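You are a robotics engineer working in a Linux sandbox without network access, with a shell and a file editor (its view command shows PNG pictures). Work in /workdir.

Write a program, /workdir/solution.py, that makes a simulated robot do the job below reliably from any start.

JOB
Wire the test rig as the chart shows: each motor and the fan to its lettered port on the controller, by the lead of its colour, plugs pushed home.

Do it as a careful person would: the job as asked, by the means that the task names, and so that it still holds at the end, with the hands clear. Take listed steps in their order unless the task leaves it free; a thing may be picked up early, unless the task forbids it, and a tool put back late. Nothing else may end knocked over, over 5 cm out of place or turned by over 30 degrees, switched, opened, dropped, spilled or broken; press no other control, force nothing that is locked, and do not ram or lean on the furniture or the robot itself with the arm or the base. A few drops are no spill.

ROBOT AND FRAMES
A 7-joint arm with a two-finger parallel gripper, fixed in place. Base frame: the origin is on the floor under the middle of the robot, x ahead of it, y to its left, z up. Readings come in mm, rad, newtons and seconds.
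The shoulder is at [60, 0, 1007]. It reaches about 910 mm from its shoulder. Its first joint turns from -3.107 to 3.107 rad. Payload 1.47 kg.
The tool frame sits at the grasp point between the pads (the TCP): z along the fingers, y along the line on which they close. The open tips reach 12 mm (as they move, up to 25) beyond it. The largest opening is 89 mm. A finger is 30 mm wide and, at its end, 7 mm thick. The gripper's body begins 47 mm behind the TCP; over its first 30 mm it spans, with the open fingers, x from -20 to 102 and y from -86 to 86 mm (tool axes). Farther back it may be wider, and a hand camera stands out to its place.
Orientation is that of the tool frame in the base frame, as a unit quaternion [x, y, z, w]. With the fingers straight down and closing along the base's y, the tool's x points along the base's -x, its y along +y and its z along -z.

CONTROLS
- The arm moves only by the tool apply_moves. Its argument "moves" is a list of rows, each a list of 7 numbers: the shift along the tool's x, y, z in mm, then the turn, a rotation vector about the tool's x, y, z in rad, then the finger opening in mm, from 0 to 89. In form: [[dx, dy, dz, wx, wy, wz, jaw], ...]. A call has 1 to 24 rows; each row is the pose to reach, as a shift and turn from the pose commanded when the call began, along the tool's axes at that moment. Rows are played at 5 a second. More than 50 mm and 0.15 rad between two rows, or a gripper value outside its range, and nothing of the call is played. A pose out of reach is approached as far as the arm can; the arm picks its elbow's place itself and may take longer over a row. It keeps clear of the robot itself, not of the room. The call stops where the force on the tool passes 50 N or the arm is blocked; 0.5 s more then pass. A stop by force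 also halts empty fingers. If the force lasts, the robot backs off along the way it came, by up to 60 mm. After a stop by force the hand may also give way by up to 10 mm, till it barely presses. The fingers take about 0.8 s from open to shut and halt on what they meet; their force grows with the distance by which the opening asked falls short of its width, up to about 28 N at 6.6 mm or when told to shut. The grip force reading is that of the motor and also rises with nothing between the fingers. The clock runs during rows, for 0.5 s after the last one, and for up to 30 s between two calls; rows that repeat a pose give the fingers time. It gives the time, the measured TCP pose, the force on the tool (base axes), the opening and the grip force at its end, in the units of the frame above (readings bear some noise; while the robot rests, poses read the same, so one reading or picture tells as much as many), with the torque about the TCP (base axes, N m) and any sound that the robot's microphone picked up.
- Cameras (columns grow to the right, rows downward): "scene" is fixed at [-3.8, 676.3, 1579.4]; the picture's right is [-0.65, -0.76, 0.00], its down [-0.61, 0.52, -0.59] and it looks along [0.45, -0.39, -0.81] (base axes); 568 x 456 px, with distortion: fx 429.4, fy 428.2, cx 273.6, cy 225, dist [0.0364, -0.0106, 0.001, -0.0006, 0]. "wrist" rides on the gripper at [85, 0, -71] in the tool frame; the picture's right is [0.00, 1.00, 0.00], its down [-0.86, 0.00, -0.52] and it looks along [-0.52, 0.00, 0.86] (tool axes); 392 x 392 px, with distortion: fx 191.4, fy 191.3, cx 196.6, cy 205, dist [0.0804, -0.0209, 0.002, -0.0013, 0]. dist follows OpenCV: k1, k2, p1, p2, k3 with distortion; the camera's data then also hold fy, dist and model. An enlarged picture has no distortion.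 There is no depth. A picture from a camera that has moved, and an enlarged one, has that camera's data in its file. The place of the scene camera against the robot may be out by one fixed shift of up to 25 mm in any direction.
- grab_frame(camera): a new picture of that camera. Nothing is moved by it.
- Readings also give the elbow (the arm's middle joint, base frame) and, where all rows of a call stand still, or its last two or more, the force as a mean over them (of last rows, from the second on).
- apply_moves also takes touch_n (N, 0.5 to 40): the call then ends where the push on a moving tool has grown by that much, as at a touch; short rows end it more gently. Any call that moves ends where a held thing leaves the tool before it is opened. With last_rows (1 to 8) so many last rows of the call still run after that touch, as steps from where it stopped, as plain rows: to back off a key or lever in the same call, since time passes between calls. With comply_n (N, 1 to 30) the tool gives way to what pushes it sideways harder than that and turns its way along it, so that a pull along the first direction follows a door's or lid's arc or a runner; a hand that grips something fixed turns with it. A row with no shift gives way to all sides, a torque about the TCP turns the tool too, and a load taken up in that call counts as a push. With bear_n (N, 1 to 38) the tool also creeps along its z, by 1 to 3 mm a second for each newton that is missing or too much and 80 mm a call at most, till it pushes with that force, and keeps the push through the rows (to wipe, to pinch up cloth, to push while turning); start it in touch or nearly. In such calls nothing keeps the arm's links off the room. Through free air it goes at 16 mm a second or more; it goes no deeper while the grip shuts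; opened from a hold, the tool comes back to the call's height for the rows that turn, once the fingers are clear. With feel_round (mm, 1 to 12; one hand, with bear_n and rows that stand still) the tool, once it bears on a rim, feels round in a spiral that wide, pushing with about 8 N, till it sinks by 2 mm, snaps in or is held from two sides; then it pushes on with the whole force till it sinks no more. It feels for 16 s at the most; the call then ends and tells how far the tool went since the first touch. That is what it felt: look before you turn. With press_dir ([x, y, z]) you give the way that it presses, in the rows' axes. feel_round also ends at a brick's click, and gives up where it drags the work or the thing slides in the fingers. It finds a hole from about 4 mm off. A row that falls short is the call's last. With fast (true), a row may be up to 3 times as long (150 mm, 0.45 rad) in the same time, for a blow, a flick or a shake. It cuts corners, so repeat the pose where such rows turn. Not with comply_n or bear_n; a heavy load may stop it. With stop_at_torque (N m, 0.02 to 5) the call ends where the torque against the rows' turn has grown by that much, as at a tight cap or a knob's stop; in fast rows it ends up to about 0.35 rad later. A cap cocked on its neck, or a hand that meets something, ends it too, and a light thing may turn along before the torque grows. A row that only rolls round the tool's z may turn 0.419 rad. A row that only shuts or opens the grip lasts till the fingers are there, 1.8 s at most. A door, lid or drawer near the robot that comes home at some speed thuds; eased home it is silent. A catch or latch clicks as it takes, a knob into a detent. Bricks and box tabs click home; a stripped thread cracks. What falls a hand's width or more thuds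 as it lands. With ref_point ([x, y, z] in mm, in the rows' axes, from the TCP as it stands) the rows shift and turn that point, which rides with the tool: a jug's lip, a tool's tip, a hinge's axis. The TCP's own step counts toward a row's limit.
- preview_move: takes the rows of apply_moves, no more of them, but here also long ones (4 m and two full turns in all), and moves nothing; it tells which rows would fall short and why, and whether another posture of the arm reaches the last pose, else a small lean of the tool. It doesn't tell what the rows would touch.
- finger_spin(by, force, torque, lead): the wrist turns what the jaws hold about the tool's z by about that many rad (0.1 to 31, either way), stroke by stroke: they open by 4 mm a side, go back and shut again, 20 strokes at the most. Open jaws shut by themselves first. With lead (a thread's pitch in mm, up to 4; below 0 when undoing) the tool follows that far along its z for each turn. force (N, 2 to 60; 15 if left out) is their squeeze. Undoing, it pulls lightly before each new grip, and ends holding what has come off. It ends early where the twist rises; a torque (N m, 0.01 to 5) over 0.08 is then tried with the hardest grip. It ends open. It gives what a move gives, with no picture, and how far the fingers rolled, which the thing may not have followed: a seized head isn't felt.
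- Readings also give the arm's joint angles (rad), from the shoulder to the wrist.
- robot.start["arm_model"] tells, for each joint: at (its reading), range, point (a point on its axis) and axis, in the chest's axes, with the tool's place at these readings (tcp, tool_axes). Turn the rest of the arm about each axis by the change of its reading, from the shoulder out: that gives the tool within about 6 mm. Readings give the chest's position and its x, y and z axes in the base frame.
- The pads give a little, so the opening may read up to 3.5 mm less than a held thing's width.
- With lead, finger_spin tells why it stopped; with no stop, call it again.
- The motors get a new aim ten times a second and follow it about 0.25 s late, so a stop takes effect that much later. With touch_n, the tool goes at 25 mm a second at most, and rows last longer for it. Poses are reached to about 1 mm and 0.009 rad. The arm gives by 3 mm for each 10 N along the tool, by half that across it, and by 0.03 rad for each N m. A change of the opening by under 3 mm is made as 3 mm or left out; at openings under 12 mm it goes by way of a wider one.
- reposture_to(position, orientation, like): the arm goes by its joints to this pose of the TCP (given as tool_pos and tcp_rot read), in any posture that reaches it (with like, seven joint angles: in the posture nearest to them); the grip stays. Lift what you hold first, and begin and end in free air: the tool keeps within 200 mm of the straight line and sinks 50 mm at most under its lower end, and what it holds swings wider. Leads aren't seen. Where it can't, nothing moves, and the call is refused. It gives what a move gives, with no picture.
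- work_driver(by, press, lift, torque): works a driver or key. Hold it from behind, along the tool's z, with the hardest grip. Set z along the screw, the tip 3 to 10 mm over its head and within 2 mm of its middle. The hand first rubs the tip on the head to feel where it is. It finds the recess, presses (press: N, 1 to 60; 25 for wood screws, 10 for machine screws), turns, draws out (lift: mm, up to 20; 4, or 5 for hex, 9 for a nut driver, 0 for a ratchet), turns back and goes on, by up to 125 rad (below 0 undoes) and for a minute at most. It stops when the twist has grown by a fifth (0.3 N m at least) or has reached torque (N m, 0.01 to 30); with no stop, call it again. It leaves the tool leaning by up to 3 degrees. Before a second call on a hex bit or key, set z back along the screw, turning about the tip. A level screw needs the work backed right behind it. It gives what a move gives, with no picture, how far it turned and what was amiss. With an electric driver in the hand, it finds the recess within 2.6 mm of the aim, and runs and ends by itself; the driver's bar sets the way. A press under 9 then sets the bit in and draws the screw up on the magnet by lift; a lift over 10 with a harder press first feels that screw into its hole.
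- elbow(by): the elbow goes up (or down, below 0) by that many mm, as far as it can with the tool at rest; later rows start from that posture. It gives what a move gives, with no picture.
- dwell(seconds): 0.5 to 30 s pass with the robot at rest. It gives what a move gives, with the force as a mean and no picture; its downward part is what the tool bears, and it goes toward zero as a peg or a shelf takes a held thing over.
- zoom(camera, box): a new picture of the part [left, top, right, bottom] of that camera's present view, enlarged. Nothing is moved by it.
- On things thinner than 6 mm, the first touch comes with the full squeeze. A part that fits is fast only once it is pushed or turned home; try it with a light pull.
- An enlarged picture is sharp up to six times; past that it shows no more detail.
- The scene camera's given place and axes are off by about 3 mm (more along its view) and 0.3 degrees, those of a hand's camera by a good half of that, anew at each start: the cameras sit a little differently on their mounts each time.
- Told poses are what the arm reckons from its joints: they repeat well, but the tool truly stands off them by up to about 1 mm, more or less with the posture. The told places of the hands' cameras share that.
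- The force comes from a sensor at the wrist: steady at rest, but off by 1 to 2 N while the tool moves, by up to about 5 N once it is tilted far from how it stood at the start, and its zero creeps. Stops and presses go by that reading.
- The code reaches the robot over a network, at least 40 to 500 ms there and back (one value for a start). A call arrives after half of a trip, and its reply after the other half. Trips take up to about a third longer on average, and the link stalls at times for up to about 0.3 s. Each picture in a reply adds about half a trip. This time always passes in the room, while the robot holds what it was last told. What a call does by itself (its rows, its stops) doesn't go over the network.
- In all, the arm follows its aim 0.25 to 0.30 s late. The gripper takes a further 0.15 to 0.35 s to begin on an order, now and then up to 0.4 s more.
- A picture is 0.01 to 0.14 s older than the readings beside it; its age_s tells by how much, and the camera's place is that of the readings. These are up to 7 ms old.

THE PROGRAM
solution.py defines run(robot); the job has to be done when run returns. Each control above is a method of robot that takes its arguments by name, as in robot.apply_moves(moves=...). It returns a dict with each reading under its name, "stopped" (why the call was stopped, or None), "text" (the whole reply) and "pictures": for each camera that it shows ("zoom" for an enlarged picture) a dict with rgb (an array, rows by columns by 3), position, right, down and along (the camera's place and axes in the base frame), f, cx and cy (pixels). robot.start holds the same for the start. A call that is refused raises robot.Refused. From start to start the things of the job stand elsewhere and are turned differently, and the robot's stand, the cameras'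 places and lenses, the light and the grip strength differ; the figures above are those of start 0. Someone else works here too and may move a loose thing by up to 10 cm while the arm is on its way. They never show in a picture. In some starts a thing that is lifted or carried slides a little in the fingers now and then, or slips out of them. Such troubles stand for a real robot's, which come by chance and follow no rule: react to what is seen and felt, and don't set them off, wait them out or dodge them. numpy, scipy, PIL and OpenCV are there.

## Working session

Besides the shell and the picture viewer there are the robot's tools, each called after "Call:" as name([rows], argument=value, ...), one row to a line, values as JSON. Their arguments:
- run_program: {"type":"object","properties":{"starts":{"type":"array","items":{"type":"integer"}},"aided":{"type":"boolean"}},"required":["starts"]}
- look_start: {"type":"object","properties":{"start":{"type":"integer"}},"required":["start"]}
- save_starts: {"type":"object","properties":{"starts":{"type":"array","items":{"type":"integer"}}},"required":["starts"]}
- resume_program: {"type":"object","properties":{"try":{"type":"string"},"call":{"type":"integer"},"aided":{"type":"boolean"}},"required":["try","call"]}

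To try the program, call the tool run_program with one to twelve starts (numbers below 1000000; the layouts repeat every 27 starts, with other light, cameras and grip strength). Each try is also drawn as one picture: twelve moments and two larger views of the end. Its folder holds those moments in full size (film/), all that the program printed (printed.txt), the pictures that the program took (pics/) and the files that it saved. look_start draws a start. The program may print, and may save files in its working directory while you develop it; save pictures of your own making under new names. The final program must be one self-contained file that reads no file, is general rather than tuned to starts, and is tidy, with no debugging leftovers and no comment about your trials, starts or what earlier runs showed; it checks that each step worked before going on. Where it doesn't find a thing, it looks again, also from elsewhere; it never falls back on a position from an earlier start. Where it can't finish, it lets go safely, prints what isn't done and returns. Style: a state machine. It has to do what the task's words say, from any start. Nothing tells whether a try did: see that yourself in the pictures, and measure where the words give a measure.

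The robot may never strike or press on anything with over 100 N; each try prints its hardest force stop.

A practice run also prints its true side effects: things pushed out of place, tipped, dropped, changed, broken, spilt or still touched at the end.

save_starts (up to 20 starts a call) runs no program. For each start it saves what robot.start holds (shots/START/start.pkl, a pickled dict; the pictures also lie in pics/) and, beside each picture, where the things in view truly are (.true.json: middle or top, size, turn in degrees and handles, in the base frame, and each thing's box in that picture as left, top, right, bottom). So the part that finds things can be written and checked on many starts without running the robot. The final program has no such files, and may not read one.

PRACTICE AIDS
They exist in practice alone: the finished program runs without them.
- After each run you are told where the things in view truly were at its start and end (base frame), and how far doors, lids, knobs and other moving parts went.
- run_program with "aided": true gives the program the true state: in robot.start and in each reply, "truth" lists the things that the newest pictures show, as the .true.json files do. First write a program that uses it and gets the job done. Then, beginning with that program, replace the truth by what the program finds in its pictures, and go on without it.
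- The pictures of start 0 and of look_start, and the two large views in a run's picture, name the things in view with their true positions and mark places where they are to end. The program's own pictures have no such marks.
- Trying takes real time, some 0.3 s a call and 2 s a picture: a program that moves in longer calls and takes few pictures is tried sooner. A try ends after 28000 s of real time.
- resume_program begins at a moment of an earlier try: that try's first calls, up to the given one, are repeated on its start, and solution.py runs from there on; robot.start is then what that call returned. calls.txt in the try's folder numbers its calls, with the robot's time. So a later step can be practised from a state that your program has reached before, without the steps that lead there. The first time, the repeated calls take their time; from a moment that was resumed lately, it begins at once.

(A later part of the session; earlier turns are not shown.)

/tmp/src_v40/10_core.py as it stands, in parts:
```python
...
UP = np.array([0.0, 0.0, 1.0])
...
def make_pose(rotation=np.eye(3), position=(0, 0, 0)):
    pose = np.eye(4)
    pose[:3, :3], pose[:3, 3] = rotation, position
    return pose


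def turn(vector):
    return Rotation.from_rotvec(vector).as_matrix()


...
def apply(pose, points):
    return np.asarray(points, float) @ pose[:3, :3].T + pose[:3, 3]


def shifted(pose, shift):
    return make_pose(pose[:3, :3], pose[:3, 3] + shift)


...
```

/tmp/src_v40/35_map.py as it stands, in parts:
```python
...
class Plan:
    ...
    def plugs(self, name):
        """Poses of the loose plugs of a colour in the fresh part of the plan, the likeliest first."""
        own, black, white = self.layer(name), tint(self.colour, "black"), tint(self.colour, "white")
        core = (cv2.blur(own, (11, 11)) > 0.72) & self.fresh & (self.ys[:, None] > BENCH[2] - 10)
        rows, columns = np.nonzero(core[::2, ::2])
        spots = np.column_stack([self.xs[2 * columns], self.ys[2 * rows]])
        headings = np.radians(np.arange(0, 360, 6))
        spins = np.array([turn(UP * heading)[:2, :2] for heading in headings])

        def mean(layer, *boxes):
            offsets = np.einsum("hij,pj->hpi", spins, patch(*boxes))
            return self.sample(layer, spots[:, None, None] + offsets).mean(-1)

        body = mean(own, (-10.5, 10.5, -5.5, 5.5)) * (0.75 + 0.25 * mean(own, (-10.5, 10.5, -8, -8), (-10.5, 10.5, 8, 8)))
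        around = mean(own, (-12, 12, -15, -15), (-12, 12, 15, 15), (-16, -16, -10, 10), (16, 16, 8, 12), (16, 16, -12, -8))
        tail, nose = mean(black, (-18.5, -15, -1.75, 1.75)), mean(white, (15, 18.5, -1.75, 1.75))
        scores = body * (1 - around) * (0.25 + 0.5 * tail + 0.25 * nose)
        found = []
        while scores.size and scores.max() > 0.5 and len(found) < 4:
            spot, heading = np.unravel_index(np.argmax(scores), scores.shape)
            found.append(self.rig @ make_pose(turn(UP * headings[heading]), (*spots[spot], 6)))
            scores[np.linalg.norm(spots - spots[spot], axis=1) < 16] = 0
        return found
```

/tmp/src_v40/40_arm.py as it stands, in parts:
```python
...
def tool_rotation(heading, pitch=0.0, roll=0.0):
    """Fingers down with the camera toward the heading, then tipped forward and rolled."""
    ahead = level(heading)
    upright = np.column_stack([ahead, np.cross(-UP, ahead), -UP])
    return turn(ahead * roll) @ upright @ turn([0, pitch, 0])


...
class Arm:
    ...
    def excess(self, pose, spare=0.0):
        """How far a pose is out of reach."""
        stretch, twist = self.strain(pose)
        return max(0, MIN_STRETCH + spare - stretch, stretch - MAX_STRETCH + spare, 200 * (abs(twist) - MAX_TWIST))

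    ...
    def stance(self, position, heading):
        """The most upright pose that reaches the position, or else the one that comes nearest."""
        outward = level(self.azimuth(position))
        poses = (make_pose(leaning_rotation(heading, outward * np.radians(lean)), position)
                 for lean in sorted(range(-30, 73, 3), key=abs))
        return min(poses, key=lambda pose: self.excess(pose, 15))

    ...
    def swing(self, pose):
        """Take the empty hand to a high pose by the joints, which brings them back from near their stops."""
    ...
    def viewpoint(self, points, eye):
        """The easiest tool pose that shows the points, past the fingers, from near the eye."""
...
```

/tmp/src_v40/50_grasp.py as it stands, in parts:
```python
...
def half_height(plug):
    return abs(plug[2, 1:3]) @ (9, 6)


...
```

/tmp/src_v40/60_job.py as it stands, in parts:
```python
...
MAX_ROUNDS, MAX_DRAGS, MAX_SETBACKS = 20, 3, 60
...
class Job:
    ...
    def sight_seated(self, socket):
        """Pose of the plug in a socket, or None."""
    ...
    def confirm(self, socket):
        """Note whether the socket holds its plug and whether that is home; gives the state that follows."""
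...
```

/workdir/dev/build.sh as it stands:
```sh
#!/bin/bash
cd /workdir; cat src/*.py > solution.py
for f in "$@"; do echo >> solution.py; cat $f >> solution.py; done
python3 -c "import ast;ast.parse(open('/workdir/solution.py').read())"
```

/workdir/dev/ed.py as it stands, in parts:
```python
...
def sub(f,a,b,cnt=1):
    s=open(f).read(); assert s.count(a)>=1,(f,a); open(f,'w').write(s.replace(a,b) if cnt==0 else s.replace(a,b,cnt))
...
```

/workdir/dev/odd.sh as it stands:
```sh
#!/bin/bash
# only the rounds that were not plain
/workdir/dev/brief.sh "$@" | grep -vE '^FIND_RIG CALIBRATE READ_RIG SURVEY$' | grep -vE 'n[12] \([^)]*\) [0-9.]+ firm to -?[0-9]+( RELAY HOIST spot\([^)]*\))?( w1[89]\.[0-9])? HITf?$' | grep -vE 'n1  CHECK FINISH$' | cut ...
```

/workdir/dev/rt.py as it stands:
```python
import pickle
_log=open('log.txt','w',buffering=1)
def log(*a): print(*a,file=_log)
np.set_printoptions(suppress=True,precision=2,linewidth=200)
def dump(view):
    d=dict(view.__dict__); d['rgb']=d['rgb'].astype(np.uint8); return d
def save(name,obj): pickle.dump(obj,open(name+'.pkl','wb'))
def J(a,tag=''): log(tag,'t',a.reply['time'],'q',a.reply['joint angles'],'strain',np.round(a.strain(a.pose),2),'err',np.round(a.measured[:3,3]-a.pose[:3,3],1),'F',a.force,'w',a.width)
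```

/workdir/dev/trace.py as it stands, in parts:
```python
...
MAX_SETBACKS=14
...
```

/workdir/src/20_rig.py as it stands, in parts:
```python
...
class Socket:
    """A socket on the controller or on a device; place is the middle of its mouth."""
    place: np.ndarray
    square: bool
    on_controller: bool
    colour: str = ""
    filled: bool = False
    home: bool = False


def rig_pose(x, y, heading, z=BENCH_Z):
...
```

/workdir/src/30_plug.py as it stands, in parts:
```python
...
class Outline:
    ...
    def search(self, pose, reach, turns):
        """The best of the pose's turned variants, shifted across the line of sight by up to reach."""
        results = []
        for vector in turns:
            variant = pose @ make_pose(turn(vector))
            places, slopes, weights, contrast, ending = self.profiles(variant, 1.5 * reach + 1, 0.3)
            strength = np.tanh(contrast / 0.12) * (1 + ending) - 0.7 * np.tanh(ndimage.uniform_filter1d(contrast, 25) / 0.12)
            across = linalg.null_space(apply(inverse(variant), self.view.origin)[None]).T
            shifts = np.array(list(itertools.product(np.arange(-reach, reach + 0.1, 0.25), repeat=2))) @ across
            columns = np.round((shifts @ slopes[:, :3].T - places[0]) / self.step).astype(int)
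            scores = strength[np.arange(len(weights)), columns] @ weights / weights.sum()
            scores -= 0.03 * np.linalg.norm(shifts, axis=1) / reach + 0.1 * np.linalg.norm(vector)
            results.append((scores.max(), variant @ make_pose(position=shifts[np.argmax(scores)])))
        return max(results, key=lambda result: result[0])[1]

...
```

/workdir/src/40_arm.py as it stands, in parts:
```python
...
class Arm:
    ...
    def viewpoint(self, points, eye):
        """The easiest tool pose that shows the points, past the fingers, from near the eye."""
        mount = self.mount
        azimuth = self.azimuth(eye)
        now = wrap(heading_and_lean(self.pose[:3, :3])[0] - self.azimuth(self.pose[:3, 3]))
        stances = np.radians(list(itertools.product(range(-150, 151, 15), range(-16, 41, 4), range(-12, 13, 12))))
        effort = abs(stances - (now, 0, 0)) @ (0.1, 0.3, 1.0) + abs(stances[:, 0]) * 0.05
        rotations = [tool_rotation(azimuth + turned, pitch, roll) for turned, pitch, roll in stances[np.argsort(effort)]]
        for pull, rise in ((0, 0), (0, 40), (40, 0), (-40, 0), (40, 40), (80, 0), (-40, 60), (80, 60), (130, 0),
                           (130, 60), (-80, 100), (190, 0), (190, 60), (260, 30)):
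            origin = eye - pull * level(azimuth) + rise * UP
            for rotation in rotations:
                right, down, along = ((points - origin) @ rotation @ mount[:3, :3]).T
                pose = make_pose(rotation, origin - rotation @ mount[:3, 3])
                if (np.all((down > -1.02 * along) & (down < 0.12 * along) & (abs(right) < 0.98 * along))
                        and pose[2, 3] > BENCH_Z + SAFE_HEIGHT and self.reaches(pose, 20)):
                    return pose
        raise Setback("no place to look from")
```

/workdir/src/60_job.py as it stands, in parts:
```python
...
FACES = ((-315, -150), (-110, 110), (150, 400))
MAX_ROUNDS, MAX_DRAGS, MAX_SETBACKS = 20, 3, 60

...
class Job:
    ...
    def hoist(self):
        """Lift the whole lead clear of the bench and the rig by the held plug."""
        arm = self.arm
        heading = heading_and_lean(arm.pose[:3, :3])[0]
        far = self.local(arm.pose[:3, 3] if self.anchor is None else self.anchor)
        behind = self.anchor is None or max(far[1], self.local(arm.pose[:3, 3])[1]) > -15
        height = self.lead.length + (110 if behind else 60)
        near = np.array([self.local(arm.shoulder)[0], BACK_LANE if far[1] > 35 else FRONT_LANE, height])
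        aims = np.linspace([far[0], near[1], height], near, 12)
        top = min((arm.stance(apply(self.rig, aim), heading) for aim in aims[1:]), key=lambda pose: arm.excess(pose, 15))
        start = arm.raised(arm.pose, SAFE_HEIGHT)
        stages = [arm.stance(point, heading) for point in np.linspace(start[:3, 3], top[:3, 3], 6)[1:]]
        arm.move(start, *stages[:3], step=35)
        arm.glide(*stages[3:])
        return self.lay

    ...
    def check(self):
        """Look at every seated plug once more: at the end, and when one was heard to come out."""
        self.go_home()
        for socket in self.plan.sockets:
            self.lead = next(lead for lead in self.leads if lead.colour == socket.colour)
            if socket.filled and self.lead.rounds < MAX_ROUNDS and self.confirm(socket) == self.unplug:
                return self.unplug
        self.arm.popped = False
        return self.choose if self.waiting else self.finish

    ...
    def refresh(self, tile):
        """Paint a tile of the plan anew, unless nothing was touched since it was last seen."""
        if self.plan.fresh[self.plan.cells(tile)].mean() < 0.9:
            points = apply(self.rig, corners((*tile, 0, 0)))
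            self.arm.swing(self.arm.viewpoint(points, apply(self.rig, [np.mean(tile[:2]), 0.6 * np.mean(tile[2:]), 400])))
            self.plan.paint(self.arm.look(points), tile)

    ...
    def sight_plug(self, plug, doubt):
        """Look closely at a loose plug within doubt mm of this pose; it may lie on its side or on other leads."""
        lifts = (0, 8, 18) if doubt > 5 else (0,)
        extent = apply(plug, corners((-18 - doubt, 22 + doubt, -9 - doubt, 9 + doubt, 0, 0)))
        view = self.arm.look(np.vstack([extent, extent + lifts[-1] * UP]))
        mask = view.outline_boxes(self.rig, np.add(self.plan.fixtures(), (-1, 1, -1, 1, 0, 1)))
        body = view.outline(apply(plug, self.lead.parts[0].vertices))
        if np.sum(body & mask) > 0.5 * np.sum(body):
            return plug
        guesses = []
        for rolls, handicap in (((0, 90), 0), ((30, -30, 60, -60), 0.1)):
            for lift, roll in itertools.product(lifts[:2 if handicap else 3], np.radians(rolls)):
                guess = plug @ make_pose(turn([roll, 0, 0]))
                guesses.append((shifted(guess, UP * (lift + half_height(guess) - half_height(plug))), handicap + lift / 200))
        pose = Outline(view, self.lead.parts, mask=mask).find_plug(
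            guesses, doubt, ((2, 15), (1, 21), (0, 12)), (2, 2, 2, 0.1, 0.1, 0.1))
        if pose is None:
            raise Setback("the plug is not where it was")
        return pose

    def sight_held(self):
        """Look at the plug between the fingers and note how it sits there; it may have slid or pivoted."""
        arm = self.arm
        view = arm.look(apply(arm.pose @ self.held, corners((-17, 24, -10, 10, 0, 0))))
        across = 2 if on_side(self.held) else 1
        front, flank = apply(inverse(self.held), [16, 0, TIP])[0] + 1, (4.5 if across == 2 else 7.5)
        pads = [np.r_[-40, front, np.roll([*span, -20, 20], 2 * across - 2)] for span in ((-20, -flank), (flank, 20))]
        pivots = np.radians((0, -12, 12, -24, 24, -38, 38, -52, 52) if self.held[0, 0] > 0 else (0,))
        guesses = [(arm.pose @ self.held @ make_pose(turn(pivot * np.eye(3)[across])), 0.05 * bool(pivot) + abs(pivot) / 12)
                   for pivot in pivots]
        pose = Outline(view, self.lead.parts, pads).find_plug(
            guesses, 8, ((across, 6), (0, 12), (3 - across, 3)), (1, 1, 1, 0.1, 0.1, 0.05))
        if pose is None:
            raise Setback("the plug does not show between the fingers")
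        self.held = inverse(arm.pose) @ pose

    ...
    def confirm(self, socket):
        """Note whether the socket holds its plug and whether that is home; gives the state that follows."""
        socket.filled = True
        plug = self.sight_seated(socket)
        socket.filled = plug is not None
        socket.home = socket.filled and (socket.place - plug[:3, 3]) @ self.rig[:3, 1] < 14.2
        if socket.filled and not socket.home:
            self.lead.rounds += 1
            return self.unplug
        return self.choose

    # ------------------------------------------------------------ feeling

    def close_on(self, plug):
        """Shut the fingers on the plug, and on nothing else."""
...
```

```bash
cd /workdir && cat dev/ed.py && cat > /tmp/e41.py <<'E'
exec(open('/workdir/dev/ed.py').read())
sub(P,'''            strength = np.tanh(contrast / 0.12) * (1 + ending) - 0.7 * np.tanh(ndimage.uniform_filter1d(contrast, 25) / 0.12)
''','''            busy = np.tanh(ndimage.uniform_filter1d(contrast, 25) / 0.12)
            strength = np.tanh(contrast / 0.12) * (1 + ending) - 0.7 * busy
''')
sub(M,'''        body = mean(own, (-10.5, 10.5, -5.5, 5.5)) * (0.75 + 0.25 * mean(own, (-10.5, 10.5, -8, -8), (-10.5, 10.5, 8, 8)))
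        around = mean(own, (-12, 12, -15, -15), (-12, 12, 15, 15), (-16, -16, -10, 10), (16, 16, 8, 12), (16, 16, -12, -8))
''','''        flanks = mean(own, (-10.5, 10.5, -8, -8), (-10.5, 10.5, 8, 8))
        body = mean(own, (-10.5, 10.5, -5.5, 5.5)) * (0.75 + 0.25 * flanks)
        around = mean(own, (-12, 12, -15, -15), (-12, 12, 15, 15), (-16, -16, -10, 10),
                      (16, 16, 8, 12), (16, 16, -12, -8))
''')
sub(A,'''        rotations = [tool_rotation(azimuth + turned, pitch, roll) for turned, pitch, roll in stances[np.argsort(effort)]]
''','''        rotations = [tool_rotation(azimuth + turned, *tilts) for turned, *tilts in stances[np.argsort(effort)]]
''')
sub(J,'''        top = min((arm.stance(apply(self.rig, aim), heading) for aim in aims[1:]), key=lambda pose: arm.excess(pose, 15))
''','''        tops = (arm.stance(apply(self.rig, aim), heading) for aim in aims[1:])
        top = min(tops, key=lambda pose: arm.excess(pose, 15))
''')
sub(J,'''            self.arm.swing(self.arm.viewpoint(points, apply(self.rig, [np.mean(tile[:2]), 0.6 * np.mean(tile[2:]), 400])))
''','''            eye = apply(self.rig, [np.mean(tile[:2]), 0.6 * np.mean(tile[2:]), 400])
            self.arm.swing(self.arm.viewpoint(points, eye))
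''')
sub(J,'''                guesses.append((shifted(guess, UP * (lift + half_height(guess) - half_height(plug))), handicap + lift / 200))
''','''                rise = lift + half_height(guess) - half_height(plug)
                guesses.append((shifted(guess, rise * UP), handicap + lift / 200))
''')
sub(J,'''        guesses = [(arm.pose @ self.held @ make_pose(turn(pivot * np.eye(3)[across])), 0.05 * bool(pivot) + abs(pivot) / 12)
                   for pivot in pivots]
''','''        guesses = [(arm.pose @ self.held @ make_pose(turn(pivot * np.eye(3)[across])),
                    0.05 * bool(pivot) + abs(pivot) / 12) for pivot in pivots]
''')
sub(J,'''        """Note whether the socket holds its plug and whether that is home; gives the state that follows."""
        socket.filled = True
        plug = self.sight_seated(socket)
        socket.filled = plug is not None
        socket.home = socket.filled and (socket.place - plug[:3, 3]) @ self.rig[:3, 1] < 14.2
        if socket.filled and not socket.home:
            self.lead.rounds += 1
            return self.unplug
        return self.choose
''','''        """Note whether the socket holds its plug and whether that is home; gives the state that follows.

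        The pull of its lead can cock a latched plug a little, which is let pass if reseating does not mend it."""
        socket.filled = True
        plug = self.sight_seated(socket)
        socket.filled = plug is not None
        leeway = 1.5 if socket.reseats < 2 else 2.3
        socket.home = socket.filled and (socket.place - plug[:3, 3]) @ self.rig[:3, 1] < 12 + leeway
        if socket.filled and not socket.home and socket.reseats < MAX_RESEATS and self.lead.rounds < MAX_ROUNDS:
            socket.reseats += 1
            return self.unplug
        return self.choose
''')
sub(J,'''if socket.filled and self.lead.rounds < MAX_ROUNDS and self.confirm(socket) == self.unplug:''','''if socket.filled and self.confirm(socket) == self.unplug:''')
sub(J,'''MAX_ROUNDS, MAX_DRAGS, MAX_SETBACKS = 20, 3, 60''','''MAX_ROUNDS, MAX_DRAGS, MAX_RESEATS, MAX_SETBACKS = 20, 3, 6, 60''')
sub(R,'''    home: bool = False
''','''    home: bool = False
    reseats: int = 0
''')
E
python3 /tmp/e41.py && awk 'length>120 {print FILENAME": "FNR": "length}' src/*.py; dev/build.sh dev/rt.py dev/trace.py; diff -r src /tmp/src_v40 | grep -c '^<'
```

```text
C,R,P,M,A,G,J=['/workdir/src/'+f for f in('10_core.py','20_rig.py','30_plug.py','35_map.py','40_arm.py','50_grasp.py','60_job.py')]
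T='/workdir/dev/trace.py'
def sub(f,a,b,cnt=1):
    s=open(f).read(); assert s.count(a)>=1,(f,a); open(f,'w').write(s.replace(a,b) if cnt==0 else s.replace(a,b,cnt))
def between(f,a,b,new):
    s=open(f).read(); i=s.index(a); j=s.index(b,i) if b else len(s); open(f,'w').write(s[:i]+new+s[j:])
25
```

Call:
run_program(starts=[85,86,88,89,90,91,92,93,94,98,99,131])

```text
start 85: the program ran to its end; ended at 772 s after 503 calls; force stops 0; side effects: none; picture: runs/041_start85/film.png
truly, at the start (base frame, mm): red lead middle [574.0, 74.0, 742.0]; red plug middle [583.0, 331.0, 746.0], turned -2.0 degrees; red plug middle [566.0, -182.0, 746.0], turned 176.0 degrees; green lead middle [468.0, 200.0, 743.0]; green plug middle [472.0, 379.0, 746.0], turned -1.0 degrees; green plug middle [463.0, 21.0, 746.0], turned 179.0 degrees; blue lead middle [529.0, -298.0, 743.0]; blue plug middle [524.0, -120.0, 746.0], turned 8.0 degrees; blue plug middle [512.0, -476.0, 746.0], turned 172.0 degrees; yellow lead middle [761.0, -56.0, 743.0]; yellow plug middle [751.0, 200.0, 746.0], turned 2.0 degrees; yellow plug middle [772.0, -313.0, 746.0], turned -178.0 degrees; white lead middle [794.0, 76.0, 742.0]; white plug middle [740.0, 353.0, 746.0], turned 11.0 degrees; white plug middle [848.0, -201.0, 746.0], turned -169.0 degrees
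truly, at the end (base frame, mm): red lead middle [502.0, 85.0, 753.0]; red plug middle [608.0, 240.0, 781.0], turned -90.0 degrees; red plug middle [608.0, -75.0, 779.0], turned -90.0 degrees; green lead middle [517.0, 99.0, 764.0]; green plug middle [608.0, 155.0, 780.0], turned -90.0 degrees; green plug middle [608.0, 45.0, 780.0], turned -90.0 degrees; blue lead middle [515.0, -174.0, 762.0]; blue plug middle [608.0, -115.0, 780.0], turned -90.0 degrees; blue plug middle [608.0, -225.0, 780.0], turned -90.0 degrees; yellow lead middle [503.0, -147.0, 756.0]; yellow plug middle [608.0, 5.0, 779.0], turned -90.0 degrees; yellow plug middle [608.0, -310.0, 780.0], turned -90.0 degrees; white lead middle [498.0, -212.0, 755.0]; white plug middle [608.0, -35.0, 781.0], turned -90.0 degrees; white plug middle [609.0, -400.0, 780.0], turned -90.0 degrees

start 86: the program ran to its end; ended at 856 s after 550 calls; force stops 0; side effects: none; picture: runs/041_start86/film.png
truly, at the start (base frame, mm): red lead middle [398.0, 202.0, 743.0]; red plug middle [179.0, 335.0, 746.0], turned 59.0 degrees; red plug middle [616.0, 67.0, 746.0], turned -121.0 degrees; green lead middle [172.0, 355.0, 743.0]; green plug middle [44.0, 480.0, 746.0], turned 45.0 degrees; green plug middle [299.0, 229.0, 746.0], turned -135.0 degrees; blue lead middle [488.0, 16.0, 743.0]; blue plug middle [355.0, 137.0, 746.0], turned 48.0 degrees; blue plug middle [621.0, -103.0, 746.0], turned -132.0 degrees; yellow lead middle [578.0, 355.0, 743.0]; yellow plug middle [381.0, 520.0, 748.0], turned 51.0 degrees; yellow plug middle [773.0, 188.0, 746.0], turned -130.0 degrees; white lead middle [492.0, 408.0, 742.0]; white plug middle [310.0, 623.0, 746.0], turned 40.0 degrees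; white plug middle [675.0, 193.0, 746.0], turned -140.0 degrees
truly, at the end (base frame, mm): red lead middle [258.0, 314.0, 755.0]; red plug middle [225.0, 493.0, 781.0], turned -45.0 degrees; red plug middle [447.0, 271.0, 780.0], turned -45.0 degrees; green lead middle [257.0, 336.0, 763.0]; green plug middle [285.0, 433.0, 780.0], turned -45.0 degrees; green plug middle [363.0, 356.0, 780.0], turned -45.0 degrees; blue lead middle [450.0, 137.0, 762.0]; blue plug middle [476.0, 243.0, 780.0], turned -46.0 degrees; blue plug middle [554.0, 164.0, 780.0], turned -44.0 degrees; yellow lead middle [428.0, 139.0, 757.0]; yellow plug middle [614.0, 104.0, 781.0], turned -45.0 degrees; yellow plug middle [391.0, 327.0, 780.0], turned -44.0 degrees; white lead middle [465.0, 101.0, 757.0]; white plug middle [420.0, 299.0, 780.0], turned -45.0 degrees; white plug middle [678.0, 41.0, 780.0], turned -44.0 degrees

start 88: the program ran to its end; ended at 1321 s after 840 calls; force stops 1, the hardest at 50 N; side effects: none; picture: runs/041_start88/film.png
truly, at the start (base frame, mm): red lead middle [475.0, -91.0, 742.0]; red plug middle [487.0, 165.0, 746.0], turned -3.0 degrees; red plug middle [463.0, -347.0, 746.0], turned 177.0 degrees; green lead middle [402.0, 9.0, 743.0]; green plug middle [395.0, 188.0, 746.0], turned 2.0 degrees; green plug middle [409.0, -170.0, 746.0], turned -178.0 degrees; blue lead middle [388.0, -334.0, 743.0]; blue plug middle [354.0, -158.0, 746.0], turned 11.0 degrees; blue plug middle [423.0, -510.0, 746.0], turned -169.0 degrees; yellow lead middle [625.0, -198.0, 743.0]; yellow plug middle [627.0, 58.0, 746.0], turned 0.0 degrees; yellow plug middle [623.0, -455.0, 746.0], turned 180.0 degrees; white lead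 middle [693.0, -171.0, 742.0]; white plug middle [703.0, 111.0, 746.0], turned -2.0 degrees; white plug middle [682.0, -453.0, 746.0], turned 178.0 degrees; wiring chart middle [836.0, -297.0, 873.0], turned -96.0 degrees
truly, at the end (base frame, mm): red lead middle [388.0, -118.0, 754.0]; red plug middle [508.0, -225.0, 780.0], turned -90.0 degrees; red plug middle [367.0, -101.0, 752.0], turned 29.0 degrees; green lead middle [418.0, -58.0, 760.0]; green plug middle [508.0, 5.0, 780.0], turned -90.0 degrees; green plug middle [508.0, -105.0, 780.0], turned -89.0 degrees; blue lead middle [415.0, -322.0, 763.0]; blue plug middle [508.0, -264.0, 781.0], turned -91.0 degrees; blue plug middle [508.0, -375.0, 780.0], turned -89.0 degrees; yellow lead middle [404.0, -299.0, 757.0]; yellow plug middle [508.0, -145.0, 780.0], turned -90.0 degrees; yellow plug middle [508.0, -460.0, 781.0], turned -90.0 degrees; white lead middle [403.0, -353.0, 757.0]; white plug middle [508.0, -185.0, 780.0], turned -90.0 degrees; white plug middle [509.0, -550.0, 780.0], turned -90.0 degrees
Not done: the red lead

start 89: the program ran to its end; ended at 728 s after 492 calls; force stops 0; side effects: none; picture: runs/041_start89/film.png
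truly, at the start (base frame, mm): red lead middle [451.0, 274.0, 742.0]; red plug middle [290.0, 474.0, 746.0], turned 39.0 degrees; red plug middle [613.0, 75.0, 746.0], turned -141.0 degrees; green lead middle [280.0, 318.0, 743.0]; green plug middle [169.0, 459.0, 746.0], turned 38.0 degrees; green plug middle [389.0, 177.0, 746.0], turned -142.0 degrees; blue lead middle [582.0, 10.0, 743.0]; blue plug middle [447.0, 128.0, 746.0], turned 49.0 degrees; blue plug middle [717.0, -107.0, 746.0], turned -131.0 degrees; yellow lead middle [659.0, 316.0, 743.0]; yellow plug middle [466.0, 485.0, 746.0], turned 49.0 degrees; yellow plug middle [852.0, 147.0, 746.0], turned -131.0 degrees; white lead middle [611.0, 456.0, 742.0]; white plug middle [396.0, 638.0, 746.0], turned 50.0 degrees; white plug middle [827.0, 275.0, 746.0], turned -130.0 degrees; folded green t-shirt middle [58.0, 751.0, 771.0], turned -44.0 degrees
truly, at the end (base frame, mm): red lead middle [344.0, 302.0, 754.0]; red plug middle [296.0, 493.0, 780.0], turned -44.0 degrees; green lead middle [332.0, 329.0, 764.0]; green plug middle [355.0, 433.0, 780.0], turned -45.0 degrees; green plug middle [434.0, 355.0, 780.0], turned -45.0 degrees; blue lead middle [516.0, 141.0, 764.0]; blue plug middle [546.0, 242.0, 780.0], turned -46.0 degrees; blue plug middle [624.0, 165.0, 781.0], turned -46.0 degrees; yellow lead middle [495.0, 145.0, 755.0]; yellow plug middle [684.0, 104.0, 780.0], turned -45.0 degrees; white lead middle [533.0, 107.0, 758.0]; white plug middle [748.0, 41.0, 781.0], turned -45.0 degrees

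start 90: the program ran to its end; ended at 707 s after 468 calls; force stops 0; side effects: none; picture: runs/041_start90/film.png
truly, at the start (base frame, mm): red lead middle [381.0, 286.0, 742.0]; red plug middle [214.0, 481.0, 746.0], turned 40.0 degrees; red plug middle [547.0, 91.0, 746.0], turned -140.0 degrees; green lead middle [198.0, 331.0, 743.0]; green plug middle [76.0, 462.0, 746.0], turned 43.0 degrees; green plug middle [320.0, 200.0, 746.0], turned -137.0 degrees; blue lead middle [642.0, 52.0, 743.0]; blue plug middle [505.0, 167.0, 746.0], turned 50.0 degrees; blue plug middle [780.0, -62.0, 746.0], turned -130.0 degrees; yellow lead middle [641.0, 307.0, 743.0]; yellow plug middle [501.0, 521.0, 746.0], turned 32.0 degrees; yellow plug middle [787.0, 96.0, 746.0], turned -145.0 degrees; white lead middle [564.0, 423.0, 742.0]; white plug middle [390.0, 645.0, 746.0], turned 38.0 degrees; white plug middle [738.0, 201.0, 746.0], turned -142.0 degrees
truly, at the end (base frame, mm): red lead middle [295.0, 272.0, 755.0]; red plug middle [260.0, 458.0, 780.0], turned -44.0 degrees; red plug middle [483.0, 236.0, 780.0], turned -46.0 degrees; green lead middle [296.0, 294.0, 764.0]; green plug middle [320.0, 398.0, 781.0], turned -45.0 degrees; green plug middle [398.0, 320.0, 780.0], turned -44.0 degrees; blue lead middle [487.0, 100.0, 762.0]; blue plug middle [511.0, 207.0, 780.0], turned -46.0 degrees; blue plug middle [588.0, 129.0, 781.0], turned -46.0 degrees; yellow lead middle [463.0, 105.0, 756.0]; yellow plug middle [649.0, 69.0, 780.0], turned -45.0 degrees; yellow plug middle [426.0, 292.0, 780.0], turned -45.0 degrees; white lead middle [502.0, 56.0, 756.0]; white plug middle [713.0, 6.0, 780.0], turned -45.0 degrees; white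 plug middle [455.0, 264.0, 780.0], turned -45.0 degrees

start 91: the program ran to its end; ended at 1306 s after 786 calls; force stops 0; side effects: none; picture: runs/041_start91/film.png
truly, at the start (base frame, mm): red lead middle [564.0, -81.0, 742.0]; red plug middle [567.0, 174.0, 746.0], turned 2.0 degrees; red plug middle [567.0, -337.0, 746.0], turned 180.0 degrees; green lead middle [550.0, 139.0, 744.0]; green plug middle [494.0, 309.0, 746.0], turned 15.0 degrees; green plug middle [606.0, -30.0, 746.0], turned -164.0 degrees; blue lead middle [524.0, -341.0, 743.0]; blue plug middle [508.0, -163.0, 746.0], turned 5.0 degrees; blue plug middle [541.0, -519.0, 746.0], turned -175.0 degrees; yellow lead middle [738.0, -38.0, 743.0]; yellow plug middle [756.0, 218.0, 746.0], turned -4.0 degrees; yellow plug middle [720.0, -294.0, 746.0], turned 176.0 degrees; white lead middle [777.0, -164.0, 742.0]; white plug middle [777.0, 118.0, 746.0], turned 0.0 degrees; white plug middle [776.0, -446.0, 746.0], turned 180.0 degrees
truly, at the end (base frame, mm): red lead middle [523.0, 5.0, 753.0]; red plug middle [608.0, 190.0, 780.0], turned -89.0 degrees; red plug middle [608.0, -125.0, 780.0], turned -89.0 degrees; green lead middle [516.0, 48.0, 761.0]; green plug middle [608.0, -5.0, 780.0], turned -90.0 degrees; green plug middle [608.0, 105.0, 781.0], turned -90.0 degrees; blue lead middle [519.0, -207.0, 758.0]; blue plug middle [608.0, -165.0, 780.0], turned -91.0 degrees; blue plug middle [608.0, -275.0, 780.0], turned -91.0 degrees; yellow lead middle [511.0, -229.0, 759.0]; yellow plug middle [608.0, -45.0, 780.0], turned -90.0 degrees; yellow plug middle [608.0, -360.0, 781.0], turned -90.0 degrees; white lead middle [502.0, -256.0, 754.0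]; white plug middle [608.0, -85.0, 780.0], turned -90.0 degrees; white plug middle [608.0, -450.0, 780.0], turned -90.0 degrees

start 92: the program ran to its end; ended at 815 s after 525 calls; force stops 0; side effects: none; picture: runs/041_start92/film.png
truly, at the start (base frame, mm): red lead middle [374.0, 411.0, 742.0]; red plug middle [213.0, 607.0, 746.0], turned 27.0 degrees; red plug middle [545.0, 221.0, 746.0], turned -139.0 degrees; green lead middle [253.0, 362.0, 743.0]; green plug middle [126.0, 488.0, 746.0], turned 45.0 degrees; green plug middle [379.0, 235.0, 746.0], turned -135.0 degrees; blue lead middle [580.0, 23.0, 743.0]; blue plug middle [467.0, 162.0, 746.0], turned 39.0 degrees; blue plug middle [694.0, -115.0, 746.0], turned -141.0 degrees; yellow lead middle [668.0, 319.0, 743.0]; yellow plug middle [477.0, 490.0, 746.0], turned 48.0 degrees; yellow plug middle [860.0, 149.0, 746.0], turned -131.0 degrees; white lead middle [607.0, 466.0, 742.0]; white plug middle [442.0, 695.0, 746.0], turned 35.0 degrees; white plug middle [778.0, 242.0, 746.0], turned -140.0 degrees
truly, at the end (base frame, mm): red lead middle [332.0, 308.0, 754.0]; red plug middle [518.0, 271.0, 780.0], turned -46.0 degrees; red plug middle [296.0, 493.0, 780.0], turned -45.0 degrees; green lead middle [331.0, 330.0, 763.0]; green plug middle [355.0, 433.0, 780.0], turned -45.0 degrees; green plug middle [433.0, 356.0, 780.0], turned -44.0 degrees; blue lead middle [524.0, 134.0, 762.0]; blue plug middle [547.0, 242.0, 780.0], turned -45.0 degrees; blue plug middle [624.0, 164.0, 780.0], turned -44.0 degrees; yellow lead middle [494.0, 146.0, 757.0]; yellow plug middle [462.0, 327.0, 780.0], turned -44.0 degrees; yellow plug middle [684.0, 105.0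, 781.0], turned -45.0 degrees; white lead middle [535.0, 99.0, 755.0]; white plug middle [748.0, 41.0, 780.0], turned -45.0 degrees; white plug middle [490.0, 299.0, 780.0], turned -46.0 degrees

start 93: the program ran to its end; ended at 686 s after 477 calls; force stops 0; side effects: none; picture: runs/041_start93/film.png
truly, at the start (base frame, mm): red lead middle [542.0, 35.0, 742.0]; red plug middle [575.0, 290.0, 746.0], turned -7.0 degrees; red plug middle [515.0, -219.0, 746.0], turned 180.0 degrees; green lead middle [537.0, 75.0, 744.0]; green plug middle [480.0, 245.0, 746.0], turned 17.0 degrees; green plug middle [587.0, -96.0, 746.0], turned -171.0 degrees; blue lead middle [477.0, -281.0, 743.0]; blue plug middle [456.0, -103.0, 746.0], turned 7.0 degrees; blue plug middle [500.0, -458.0, 746.0], turned -173.0 degrees; yellow lead middle [774.0, -158.0, 743.0]; yellow plug middle [721.0, 88.0, 746.0], turned 4.0 degrees; yellow plug middle [813.0, -404.0, 746.0], turned 176.0 degrees; white lead middle [745.0, 20.0, 742.0]; white plug middle [703.0, 299.0, 746.0], turned 8.0 degrees; white plug middle [771.0, -260.0, 746.0], turned -179.0 degrees; folded green t-shirt middle [622.0, 540.0, 771.0], turned -89.0 degrees
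truly, at the end (base frame, mm): red lead middle [505.0, 28.0, 756.0]; red plug middle [608.0, 190.0, 780.0], turned -89.0 degrees; red plug middle [607.0, -125.0, 780.0], turned -89.0 degrees; green lead middle [515.0, 47.0, 762.0]; green plug middle [608.0, -5.0, 780.0], turned -90.0 degrees; green plug middle [608.0, 105.0, 781.0], turned -90.0 degrees; blue lead middle [528.0, -186.0, 769.0]; blue plug middle [608.0, -165.0, 780.0], turned -91.0 degrees; blue plug middle [608.0, -275.0, 780.0], turned -90.0 degrees; yellow lead middle [504.0, -194.0, 755.0]; yellow plug middle [608.0, -45.0, 780.0], turned -90.0 degrees; yellow plug middle [608.0, -360.0, 780.0], turned -91.0 degrees; white lead middle [505.0, -249.0, 756.0]; white plug middle [608.0, -85.0, 780.0], turned -90.0 degrees; white plug middle [608.0, -450.0, 780.0], turned -90.0 degrees

start 94: the program ran to its end; ended at 744 s after 489 calls; force stops 0; side effects: none; picture: runs/041_start94/film.png
truly, at the start (base frame, mm): red lead middle [386.0, 242.0, 743.0]; red plug middle [198.0, 416.0, 746.0], turned 47.0 degrees; red plug middle [600.0, 112.0, 746.0], turned -100.0 degrees; green lead middle [306.0, 369.0, 743.0]; green plug middle [179.0, 495.0, 746.0], turned 45.0 degrees; green plug middle [433.0, 243.0, 746.0], turned -135.0 degrees; blue lead middle [586.0, 60.0, 743.0]; blue plug middle [478.0, 202.0, 746.0], turned 39.0 degrees; blue plug middle [697.0, -81.0, 746.0], turned -138.0 degrees; yellow lead middle [519.0, 383.0, 743.0]; yellow plug middle [343.0, 570.0, 746.0], turned 43.0 degrees; yellow plug middle [695.0, 197.0, 746.0], turned -137.0 degrees; white lead middle [573.0, 413.0, 742.0]; white plug middle [386.0, 625.0, 746.0], turned 41.0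 degrees; white plug middle [758.0, 201.0, 746.0], turned -139.0 degrees; wiring chart middle [677.0, 516.0, 873.0], turned -37.0 degrees
truly, at the end (base frame, mm): red lead middle [260.0, 307.0, 754.0]; red plug middle [225.0, 493.0, 780.0], turned -44.0 degrees; red plug middle [448.0, 271.0, 780.0], turned -45.0 degrees; green lead middle [260.0, 328.0, 761.0]; green plug middle [363.0, 356.0, 780.0], turned -45.0 degrees; green plug middle [285.0, 433.0, 780.0], turned -45.0 degrees; blue lead middle [453.0, 134.0, 761.0]; blue plug middle [476.0, 243.0, 780.0], turned -46.0 degrees; blue plug middle [554.0, 164.0, 780.0], turned -44.0 degrees; yellow lead middle [428.0, 138.0, 757.0]; yellow plug middle [391.0, 327.0, 780.0], turned -44.0 degrees; yellow plug middle [613.0, 105.0, 781.0], turned -46.0 degrees; white lead middle [463.0, 103.0, 758.0]; white plug middle [420.0, 299.0, 780.0], turned -45.0 degrees; white plug middle [677.0, 41.0, 780.0], turned -46.0 degrees

start 98: the program ran to its end; ended at 850 s after 539 calls; force stops 0; side effects: none; picture: runs/041_start98/film.png
truly, at the start (base frame, mm): red lead middle [295.0, -292.0, 743.0]; red plug middle [495.0, -131.0, 746.0], turned -51.0 degrees; red plug middle [95.0, -452.0, 746.0], turned 129.0 degrees; green lead middle [382.0, -104.0, 743.0]; green plug middle [529.0, -2.0, 746.0], turned -55.0 degrees; green plug middle [235.0, -206.0, 746.0], turned 125.0 degrees; blue lead middle [120.0, -466.0, 743.0]; blue plug middle [254.0, -348.0, 746.0], turned -49.0 degrees; blue plug middle [-11.0, -588.0, 746.0], turned 134.0 degrees; yellow lead middle [294.0, -562.0, 743.0]; yellow plug middle [475.0, -380.0, 746.0], turned -44.0 degrees; yellow plug middle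 [113.0, -743.0, 746.0], turned 135.0 degrees; white lead middle [384.0, -526.0, 742.0]; white plug middle [556.0, -301.0, 746.0], turned -36.0 degrees; white plug middle [212.0, -749.0, 746.0], turned 142.0 degrees; wiring chart middle [498.0, -614.0, 873.0], turned -142.0 degrees
truly, at the end (base frame, mm): red lead middle [294.0, -218.0, 755.0]; green lead middle [294.0, -226.0, 763.0]; blue lead middle [145.0, -405.0, 769.0]; blue plug middle [129.0, -518.0, 780.0], turned -136.0 degrees; blue plug middle [207.0, -440.0, 780.0], turned -136.0 degrees; yellow lead middle [104.0, -395.0, 754.0]; yellow plug middle [69.0, -578.0, 780.0], turned -135.0 degrees; white lead middle [68.0, -430.0, 755.0]; white plug middle [6.0, -642.0, 780.0], turned -136.0 degrees

start 99: the program ran to its end; ended at 1148 s after 613 calls; force stops 1, the hardest at 50 N; side effects: none; picture: runs/041_start99/film.png
truly, at the start (base frame, mm): red lead middle [544.0, -95.0, 742.0]; red plug middle [546.0, 162.0, 746.0], turned 0.0 degrees; red plug middle [542.0, -351.0, 746.0], turned 180.0 degrees; green lead middle [480.0, 99.0, 743.0]; green plug middle [490.0, 278.0, 746.0], turned -3.0 degrees; green plug middle [469.0, -80.0, 746.0], turned 177.0 degrees; blue lead middle [501.0, -323.0, 743.0]; blue plug middle [499.0, -144.0, 746.0], turned 1.0 degrees; blue plug middle [503.0, -502.0, 746.0], turned -179.0 degrees; yellow lead middle [754.0, -211.0, 743.0]; yellow plug middle [725.0, 43.0, 746.0], turned 7.0 degrees; yellow plug middle [783.0, -466.0, 746.0], turned -173.0 degrees; white lead middle [797.0, -97.0, 742.0]; white plug middle [768.0, 184.0, 746.0], turned 6.0 degrees; white plug middle [825.0, -377.0, 746.0], turned -174.0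 degrees
truly, at the end (base frame, mm): red lead middle [503.0, -10.0, 754.0]; red plug middle [608.0, -175.0, 780.0], turned -91.0 degrees; red plug middle [608.0, 140.0, 780.0], turned -90.0 degrees; green lead middle [528.0, 28.0, 765.0]; green plug middle [608.0, 56.0, 780.0], turned -91.0 degrees; green plug middle [608.0, -54.0, 780.0], turned -91.0 degrees; blue lead middle [516.0, -276.0, 762.0]; blue plug middle [608.0, -214.0, 780.0], turned -91.0 degrees; blue plug middle [608.0, -325.0, 781.0], turned -89.0 degrees; yellow lead middle [503.0, -253.0, 764.0]; yellow plug middle [608.0, -95.0, 780.0], turned -90.0 degrees; yellow plug middle [608.0, -410.0, 780.0], turned 90.0 degrees; white lead middle [502.0, -306.0, 756.0]; white plug middle [608.0, -135.0, 780.0], turned -90.0 degrees; white plug middle [609.0, -500.0, 780.0], turned -90.0 degrees

start 131: the program ran to its end; ended at 1012 s after 605 calls; force stops 0; side effects: none; picture: runs/041_start131/film.png
truly, at the start (base frame, mm): red lead middle [307.0, 341.0, 743.0]; red plug middle [108.0, 503.0, 746.0], turned 50.0 degrees; red plug middle [508.0, 182.0, 746.0], turned -128.0 degrees; green lead middle [158.0, 459.0, 743.0]; green plug middle [4.0, 550.0, 746.0], turned 59.0 degrees; green plug middle [312.0, 367.0, 746.0], turned -121.0 degrees; blue lead middle [533.0, 109.0, 743.0]; blue plug middle [408.0, 237.0, 746.0], turned 46.0 degrees; blue plug middle [652.0, -25.0, 746.0], turned -141.0 degrees; yellow lead middle [539.0, 398.0, 743.0]; yellow plug middle [346.0, 567.0, 746.0], turned 49.0 degrees; yellow plug middle [732.0, 229.0, 746.0], turned -131.0 degrees; white lead middle [603.0, 407.0, 744.0]; white plug middle [424.0, 623.0, 747.0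], turned 47.0 degrees; white plug middle [786.0, 194.0, 746.0], turned -139.0 degrees
truly, at the end (base frame, mm): red lead middle [261.0, 308.0, 754.0]; red plug middle [447.0, 271.0, 780.0], turned -45.0 degrees; red plug middle [225.0, 493.0, 780.0], turned -45.0 degrees; green lead middle [263.0, 325.0, 778.0]; green plug middle [285.0, 433.0, 780.0], turned -45.0 degrees; green plug middle [363.0, 355.0, 780.0], turned -43.0 degrees; blue lead middle [456.0, 138.0, 759.0]; blue plug middle [554.0, 164.0, 780.0], turned -45.0 degrees; blue plug middle [476.0, 242.0, 780.0], turned -45.0 degrees; yellow lead middle [424.0, 144.0, 754.0]; yellow plug middle [391.0, 327.0, 780.0], turned -45.0 degrees; yellow plug middle [614.0, 105.0, 780.0], turned -45.0 degrees; white lead middle [497.0, 93.0, 754.0]; white plug middle [678.0, 41.0, 780.0], turned -45.0 degrees; white plug middle [419.0, 299.0, 780.0], turned -46.0 degrees
```

```bash
cd /workdir && W=420 dev/odd.sh 041_start88 041_start99 041_start91
```

```text
== 041_start88
223 05 red n2 (162 -56 h0) 0.0 firm to 39 PUT_DOWN
262 06 red n2 (54 -120 h-24) 0.1 firm to 39 w11.9 [fit031 held 0.76] PUT_DOWN
309 07 red n2 (20 -108 h-54) 0.0 firm to 39 RELAY w11.9 HOIST spot(-360 -100) PUT_DOWN
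424 08 red n2 (-274 -146 h-96) 1.4 firm to 39 <'the fingers met something')> RECOVER LET_GO
456 09 red n2 (-296 -134 h-120) 0.0 firm to -275 RELAY <'the plug is not where it was')> RECOVER LET_GO
488 10 red n2 (-304 -130 h-120) 6.1 firm to -275 RELAY <'the fingers met something')> RECOVER LET_GO
514 11 red n2 (-278 -146 h-114) 4.0 firm to 39 RELAY <'the fingers met something')> RECOVER LET_GO
544 12 red n2 (-302 -130 h-126) 8.0 firm to -275 RELAY w0.0 <'the fingers did not close on the plug alone')> RECOVER LET_GO
850 17 red n2 (-280 -150 h-108) 8.0 firm to 39 RELAY <'the fingers met something')> RECOVER LET_GO
879 18 red n2  RAKE
902 19 red n2 (-280 -112 h-96) 0.0 firm to 39 <'the fingers met something')> RECOVER LET_GO
932 20 red n2 (-280 -112 h-96) 4.0 firm to 39 <'the fingers met something')> RECOVER LET_GO
962 21 red n2 (-308 -124 h-108) 1.6 firm to -275 RELAY <'the fingers met something')> RECOVER LET_GO
989 22 red n2 (-280 -112 h-102) 8.0 firm to 39 <'the fingers met something')> RECOVER LET_GO
1016 23 red n2 (-308 -122 h-108) 5.5 firm to -275 RELAY <'the fingers met something')> RECOVER LET_GO
1044 24 red n2 (-308 -122 h-108) 9.5 firm to -275 RELAY <'the fingers met something')> RECOVER LET_GO
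1071 25 red n2  RAKE
1092 26 red n2 (-278 -128 h-108) 0.0 firm to 39 w11.9 PUT_DOWN <1141.9 ["OOR: row 2 (row 2: the arm would meet the robot's body; short by 6.0 mm> <'a pose was out of reach')> LET_GO <1143.6 ["OOR: row 1 (row 1: the arm would meet the robot's body; short by 15.0 m> <1144.5 ["OOR: row 1 (row 1: the arm would meet the robot's body; short by 11.0 m>
1144 <1145.4 ["OOR: row 1 (row 1: the arm would meet the robot's body; short by 43.0 m> <1147.3 the force on the tool passed its limit at 50 N (the readings are from aft> <'the force on the tool passed its limit at 50 N (the readings are from after the> RECOVER LET_GO
1151 27 red n3  CHECK [fit093 seat 0.00] [fit094 seat 0.00] [fit095 seat 0.00] [fit096 seat 0.79]
1172 28 green n1 (-212 -22 h102) 0.0 firm to -190 UNHOOK HIT
== 041_start99
398 06 red n1 (-394 -96 h168) 0.0 firm to -274 w12.0 PUT_DOWN
596 09 yellow n1 (360 -114 h12) 0.0 firm to 275 w12.0 PUT_DOWN
638 10 yellow n1 (416 -94 h0) 4.0 firm to 275 w12.0 STRAIGHTEN PUT_DOWN
715 11 yellow n1 (-318 -80 h18) 0.0 firm to 275 MISSf aim 0.5 felt err [ -1.  -15.3   1.9] F [1. 1. 0.] [(5, 7.6), (10, 7.4), (13, 7.1), (0, 1.6), (4, 1.5), (10, 1.3), (14, 1.1), (17, 0.8), (20, 0.5), (23, -0.1), (-1, 15.3), 't23'] MISSf aim 2.5 felt err [ -0.8 -14.5   2.2] F [1. 1. 1.] [(6, 7.0), (10, 6.8), (15, 6.4), (1, 2.0), (5, 2.0), (11, 1.8), (13, 1.6), (18, 1.2), (19, 1.0), (24, 0.4), (-1, 14.5), 't23'] MISSf
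839 12 yellow n1 (278 -36 h102) 0.3 firm to 275 UNHOOK HITf
1070 15 white n1  CHECK UNPLUG <1100.5 ['heard: pop']> HIT
== 041_start91
58 01 green n2 (-392 -126 h-162) 0.0 firm to -189 RELAY HOIST spot(-320 -100) HIT [fit006 seat 0.74]
438 08 yellow n1 (362 -122 h18) 0.0 firm to 274 w12.0 PUT_DOWN
467 09 yellow n1 (410 -94 h6) 4.0 firm to 274 w12.0 [fit051 held 0.78] STRAIGHTEN PUT_DOWN
520 10 yellow n1 (-340 -154 h-78) 0.0 firm to 274 UNPLUG <551.7 ['heard: pop']> HOIST spot(300 -100) HIT
619 11 yellow n1 (316 -88 h114) 0.0 firm to 274 w12.0 PUT_DOWN
656 12 yellow n1 (362 -106 h84) 4.0 firm to 274 w12.0 STRAIGHTEN PUT_DOWN
710 13 yellow n1 (-330 -148 h-84) 4.0 firm to 274 UNPLUG <741.6 ['heard: pop']> HOIST spot(360 -100) HIT
808 14 yellow n1 (348 -96 h90) 4.0 firm to 274 w12.0 PUT_DOWN
841 15 white n2 (-200 158 h180) 1.5 firm to 0 RELAY w18.8 [fit079 held 0.79] HOIST spot(430 -100) HIT
975 17 yellow n1 (368 -114 h72) 0.0 firm to 274 w12.0 STRAIGHTEN PUT_DOWN
1029 18 yellow n1 (-322 -142 h-72) 10.0 weak to 274 <'the plug is not where it was')> RECOVER LET_GO
1047 19 yellow n1 (-322 -142 h-72) 14.0 weak to 274 <'the plug is not where it was')> RECOVER LET_GO
1061 20 yellow n1  UNPLUG <1075.6 ['heard: pop']> HOIST spot(240 -80) HIT
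1142 21 yellow n1 (246 -74 h156) 0.0 firm to 274 w21.6 PUT_DOWN
1178 <1181.2 ['heard: thud']> 22 yellow n1 (354 -110 h-36) 10.2 weak to 274 <'the plug is not where it was')> RECOVER LET_GO
1193 23 yellow n1 (354 -108 h-30) 14.1 weak to 274 <'the plug is not where it was')> RECOVER LET_GO
1209 24 yellow n1 (352 -110 h-42) 14.0 weak to 274 w18.8 PUT_DOWN
1286 26 yellow n1  CHECK [fit118 seat 0.74] FINISH
```

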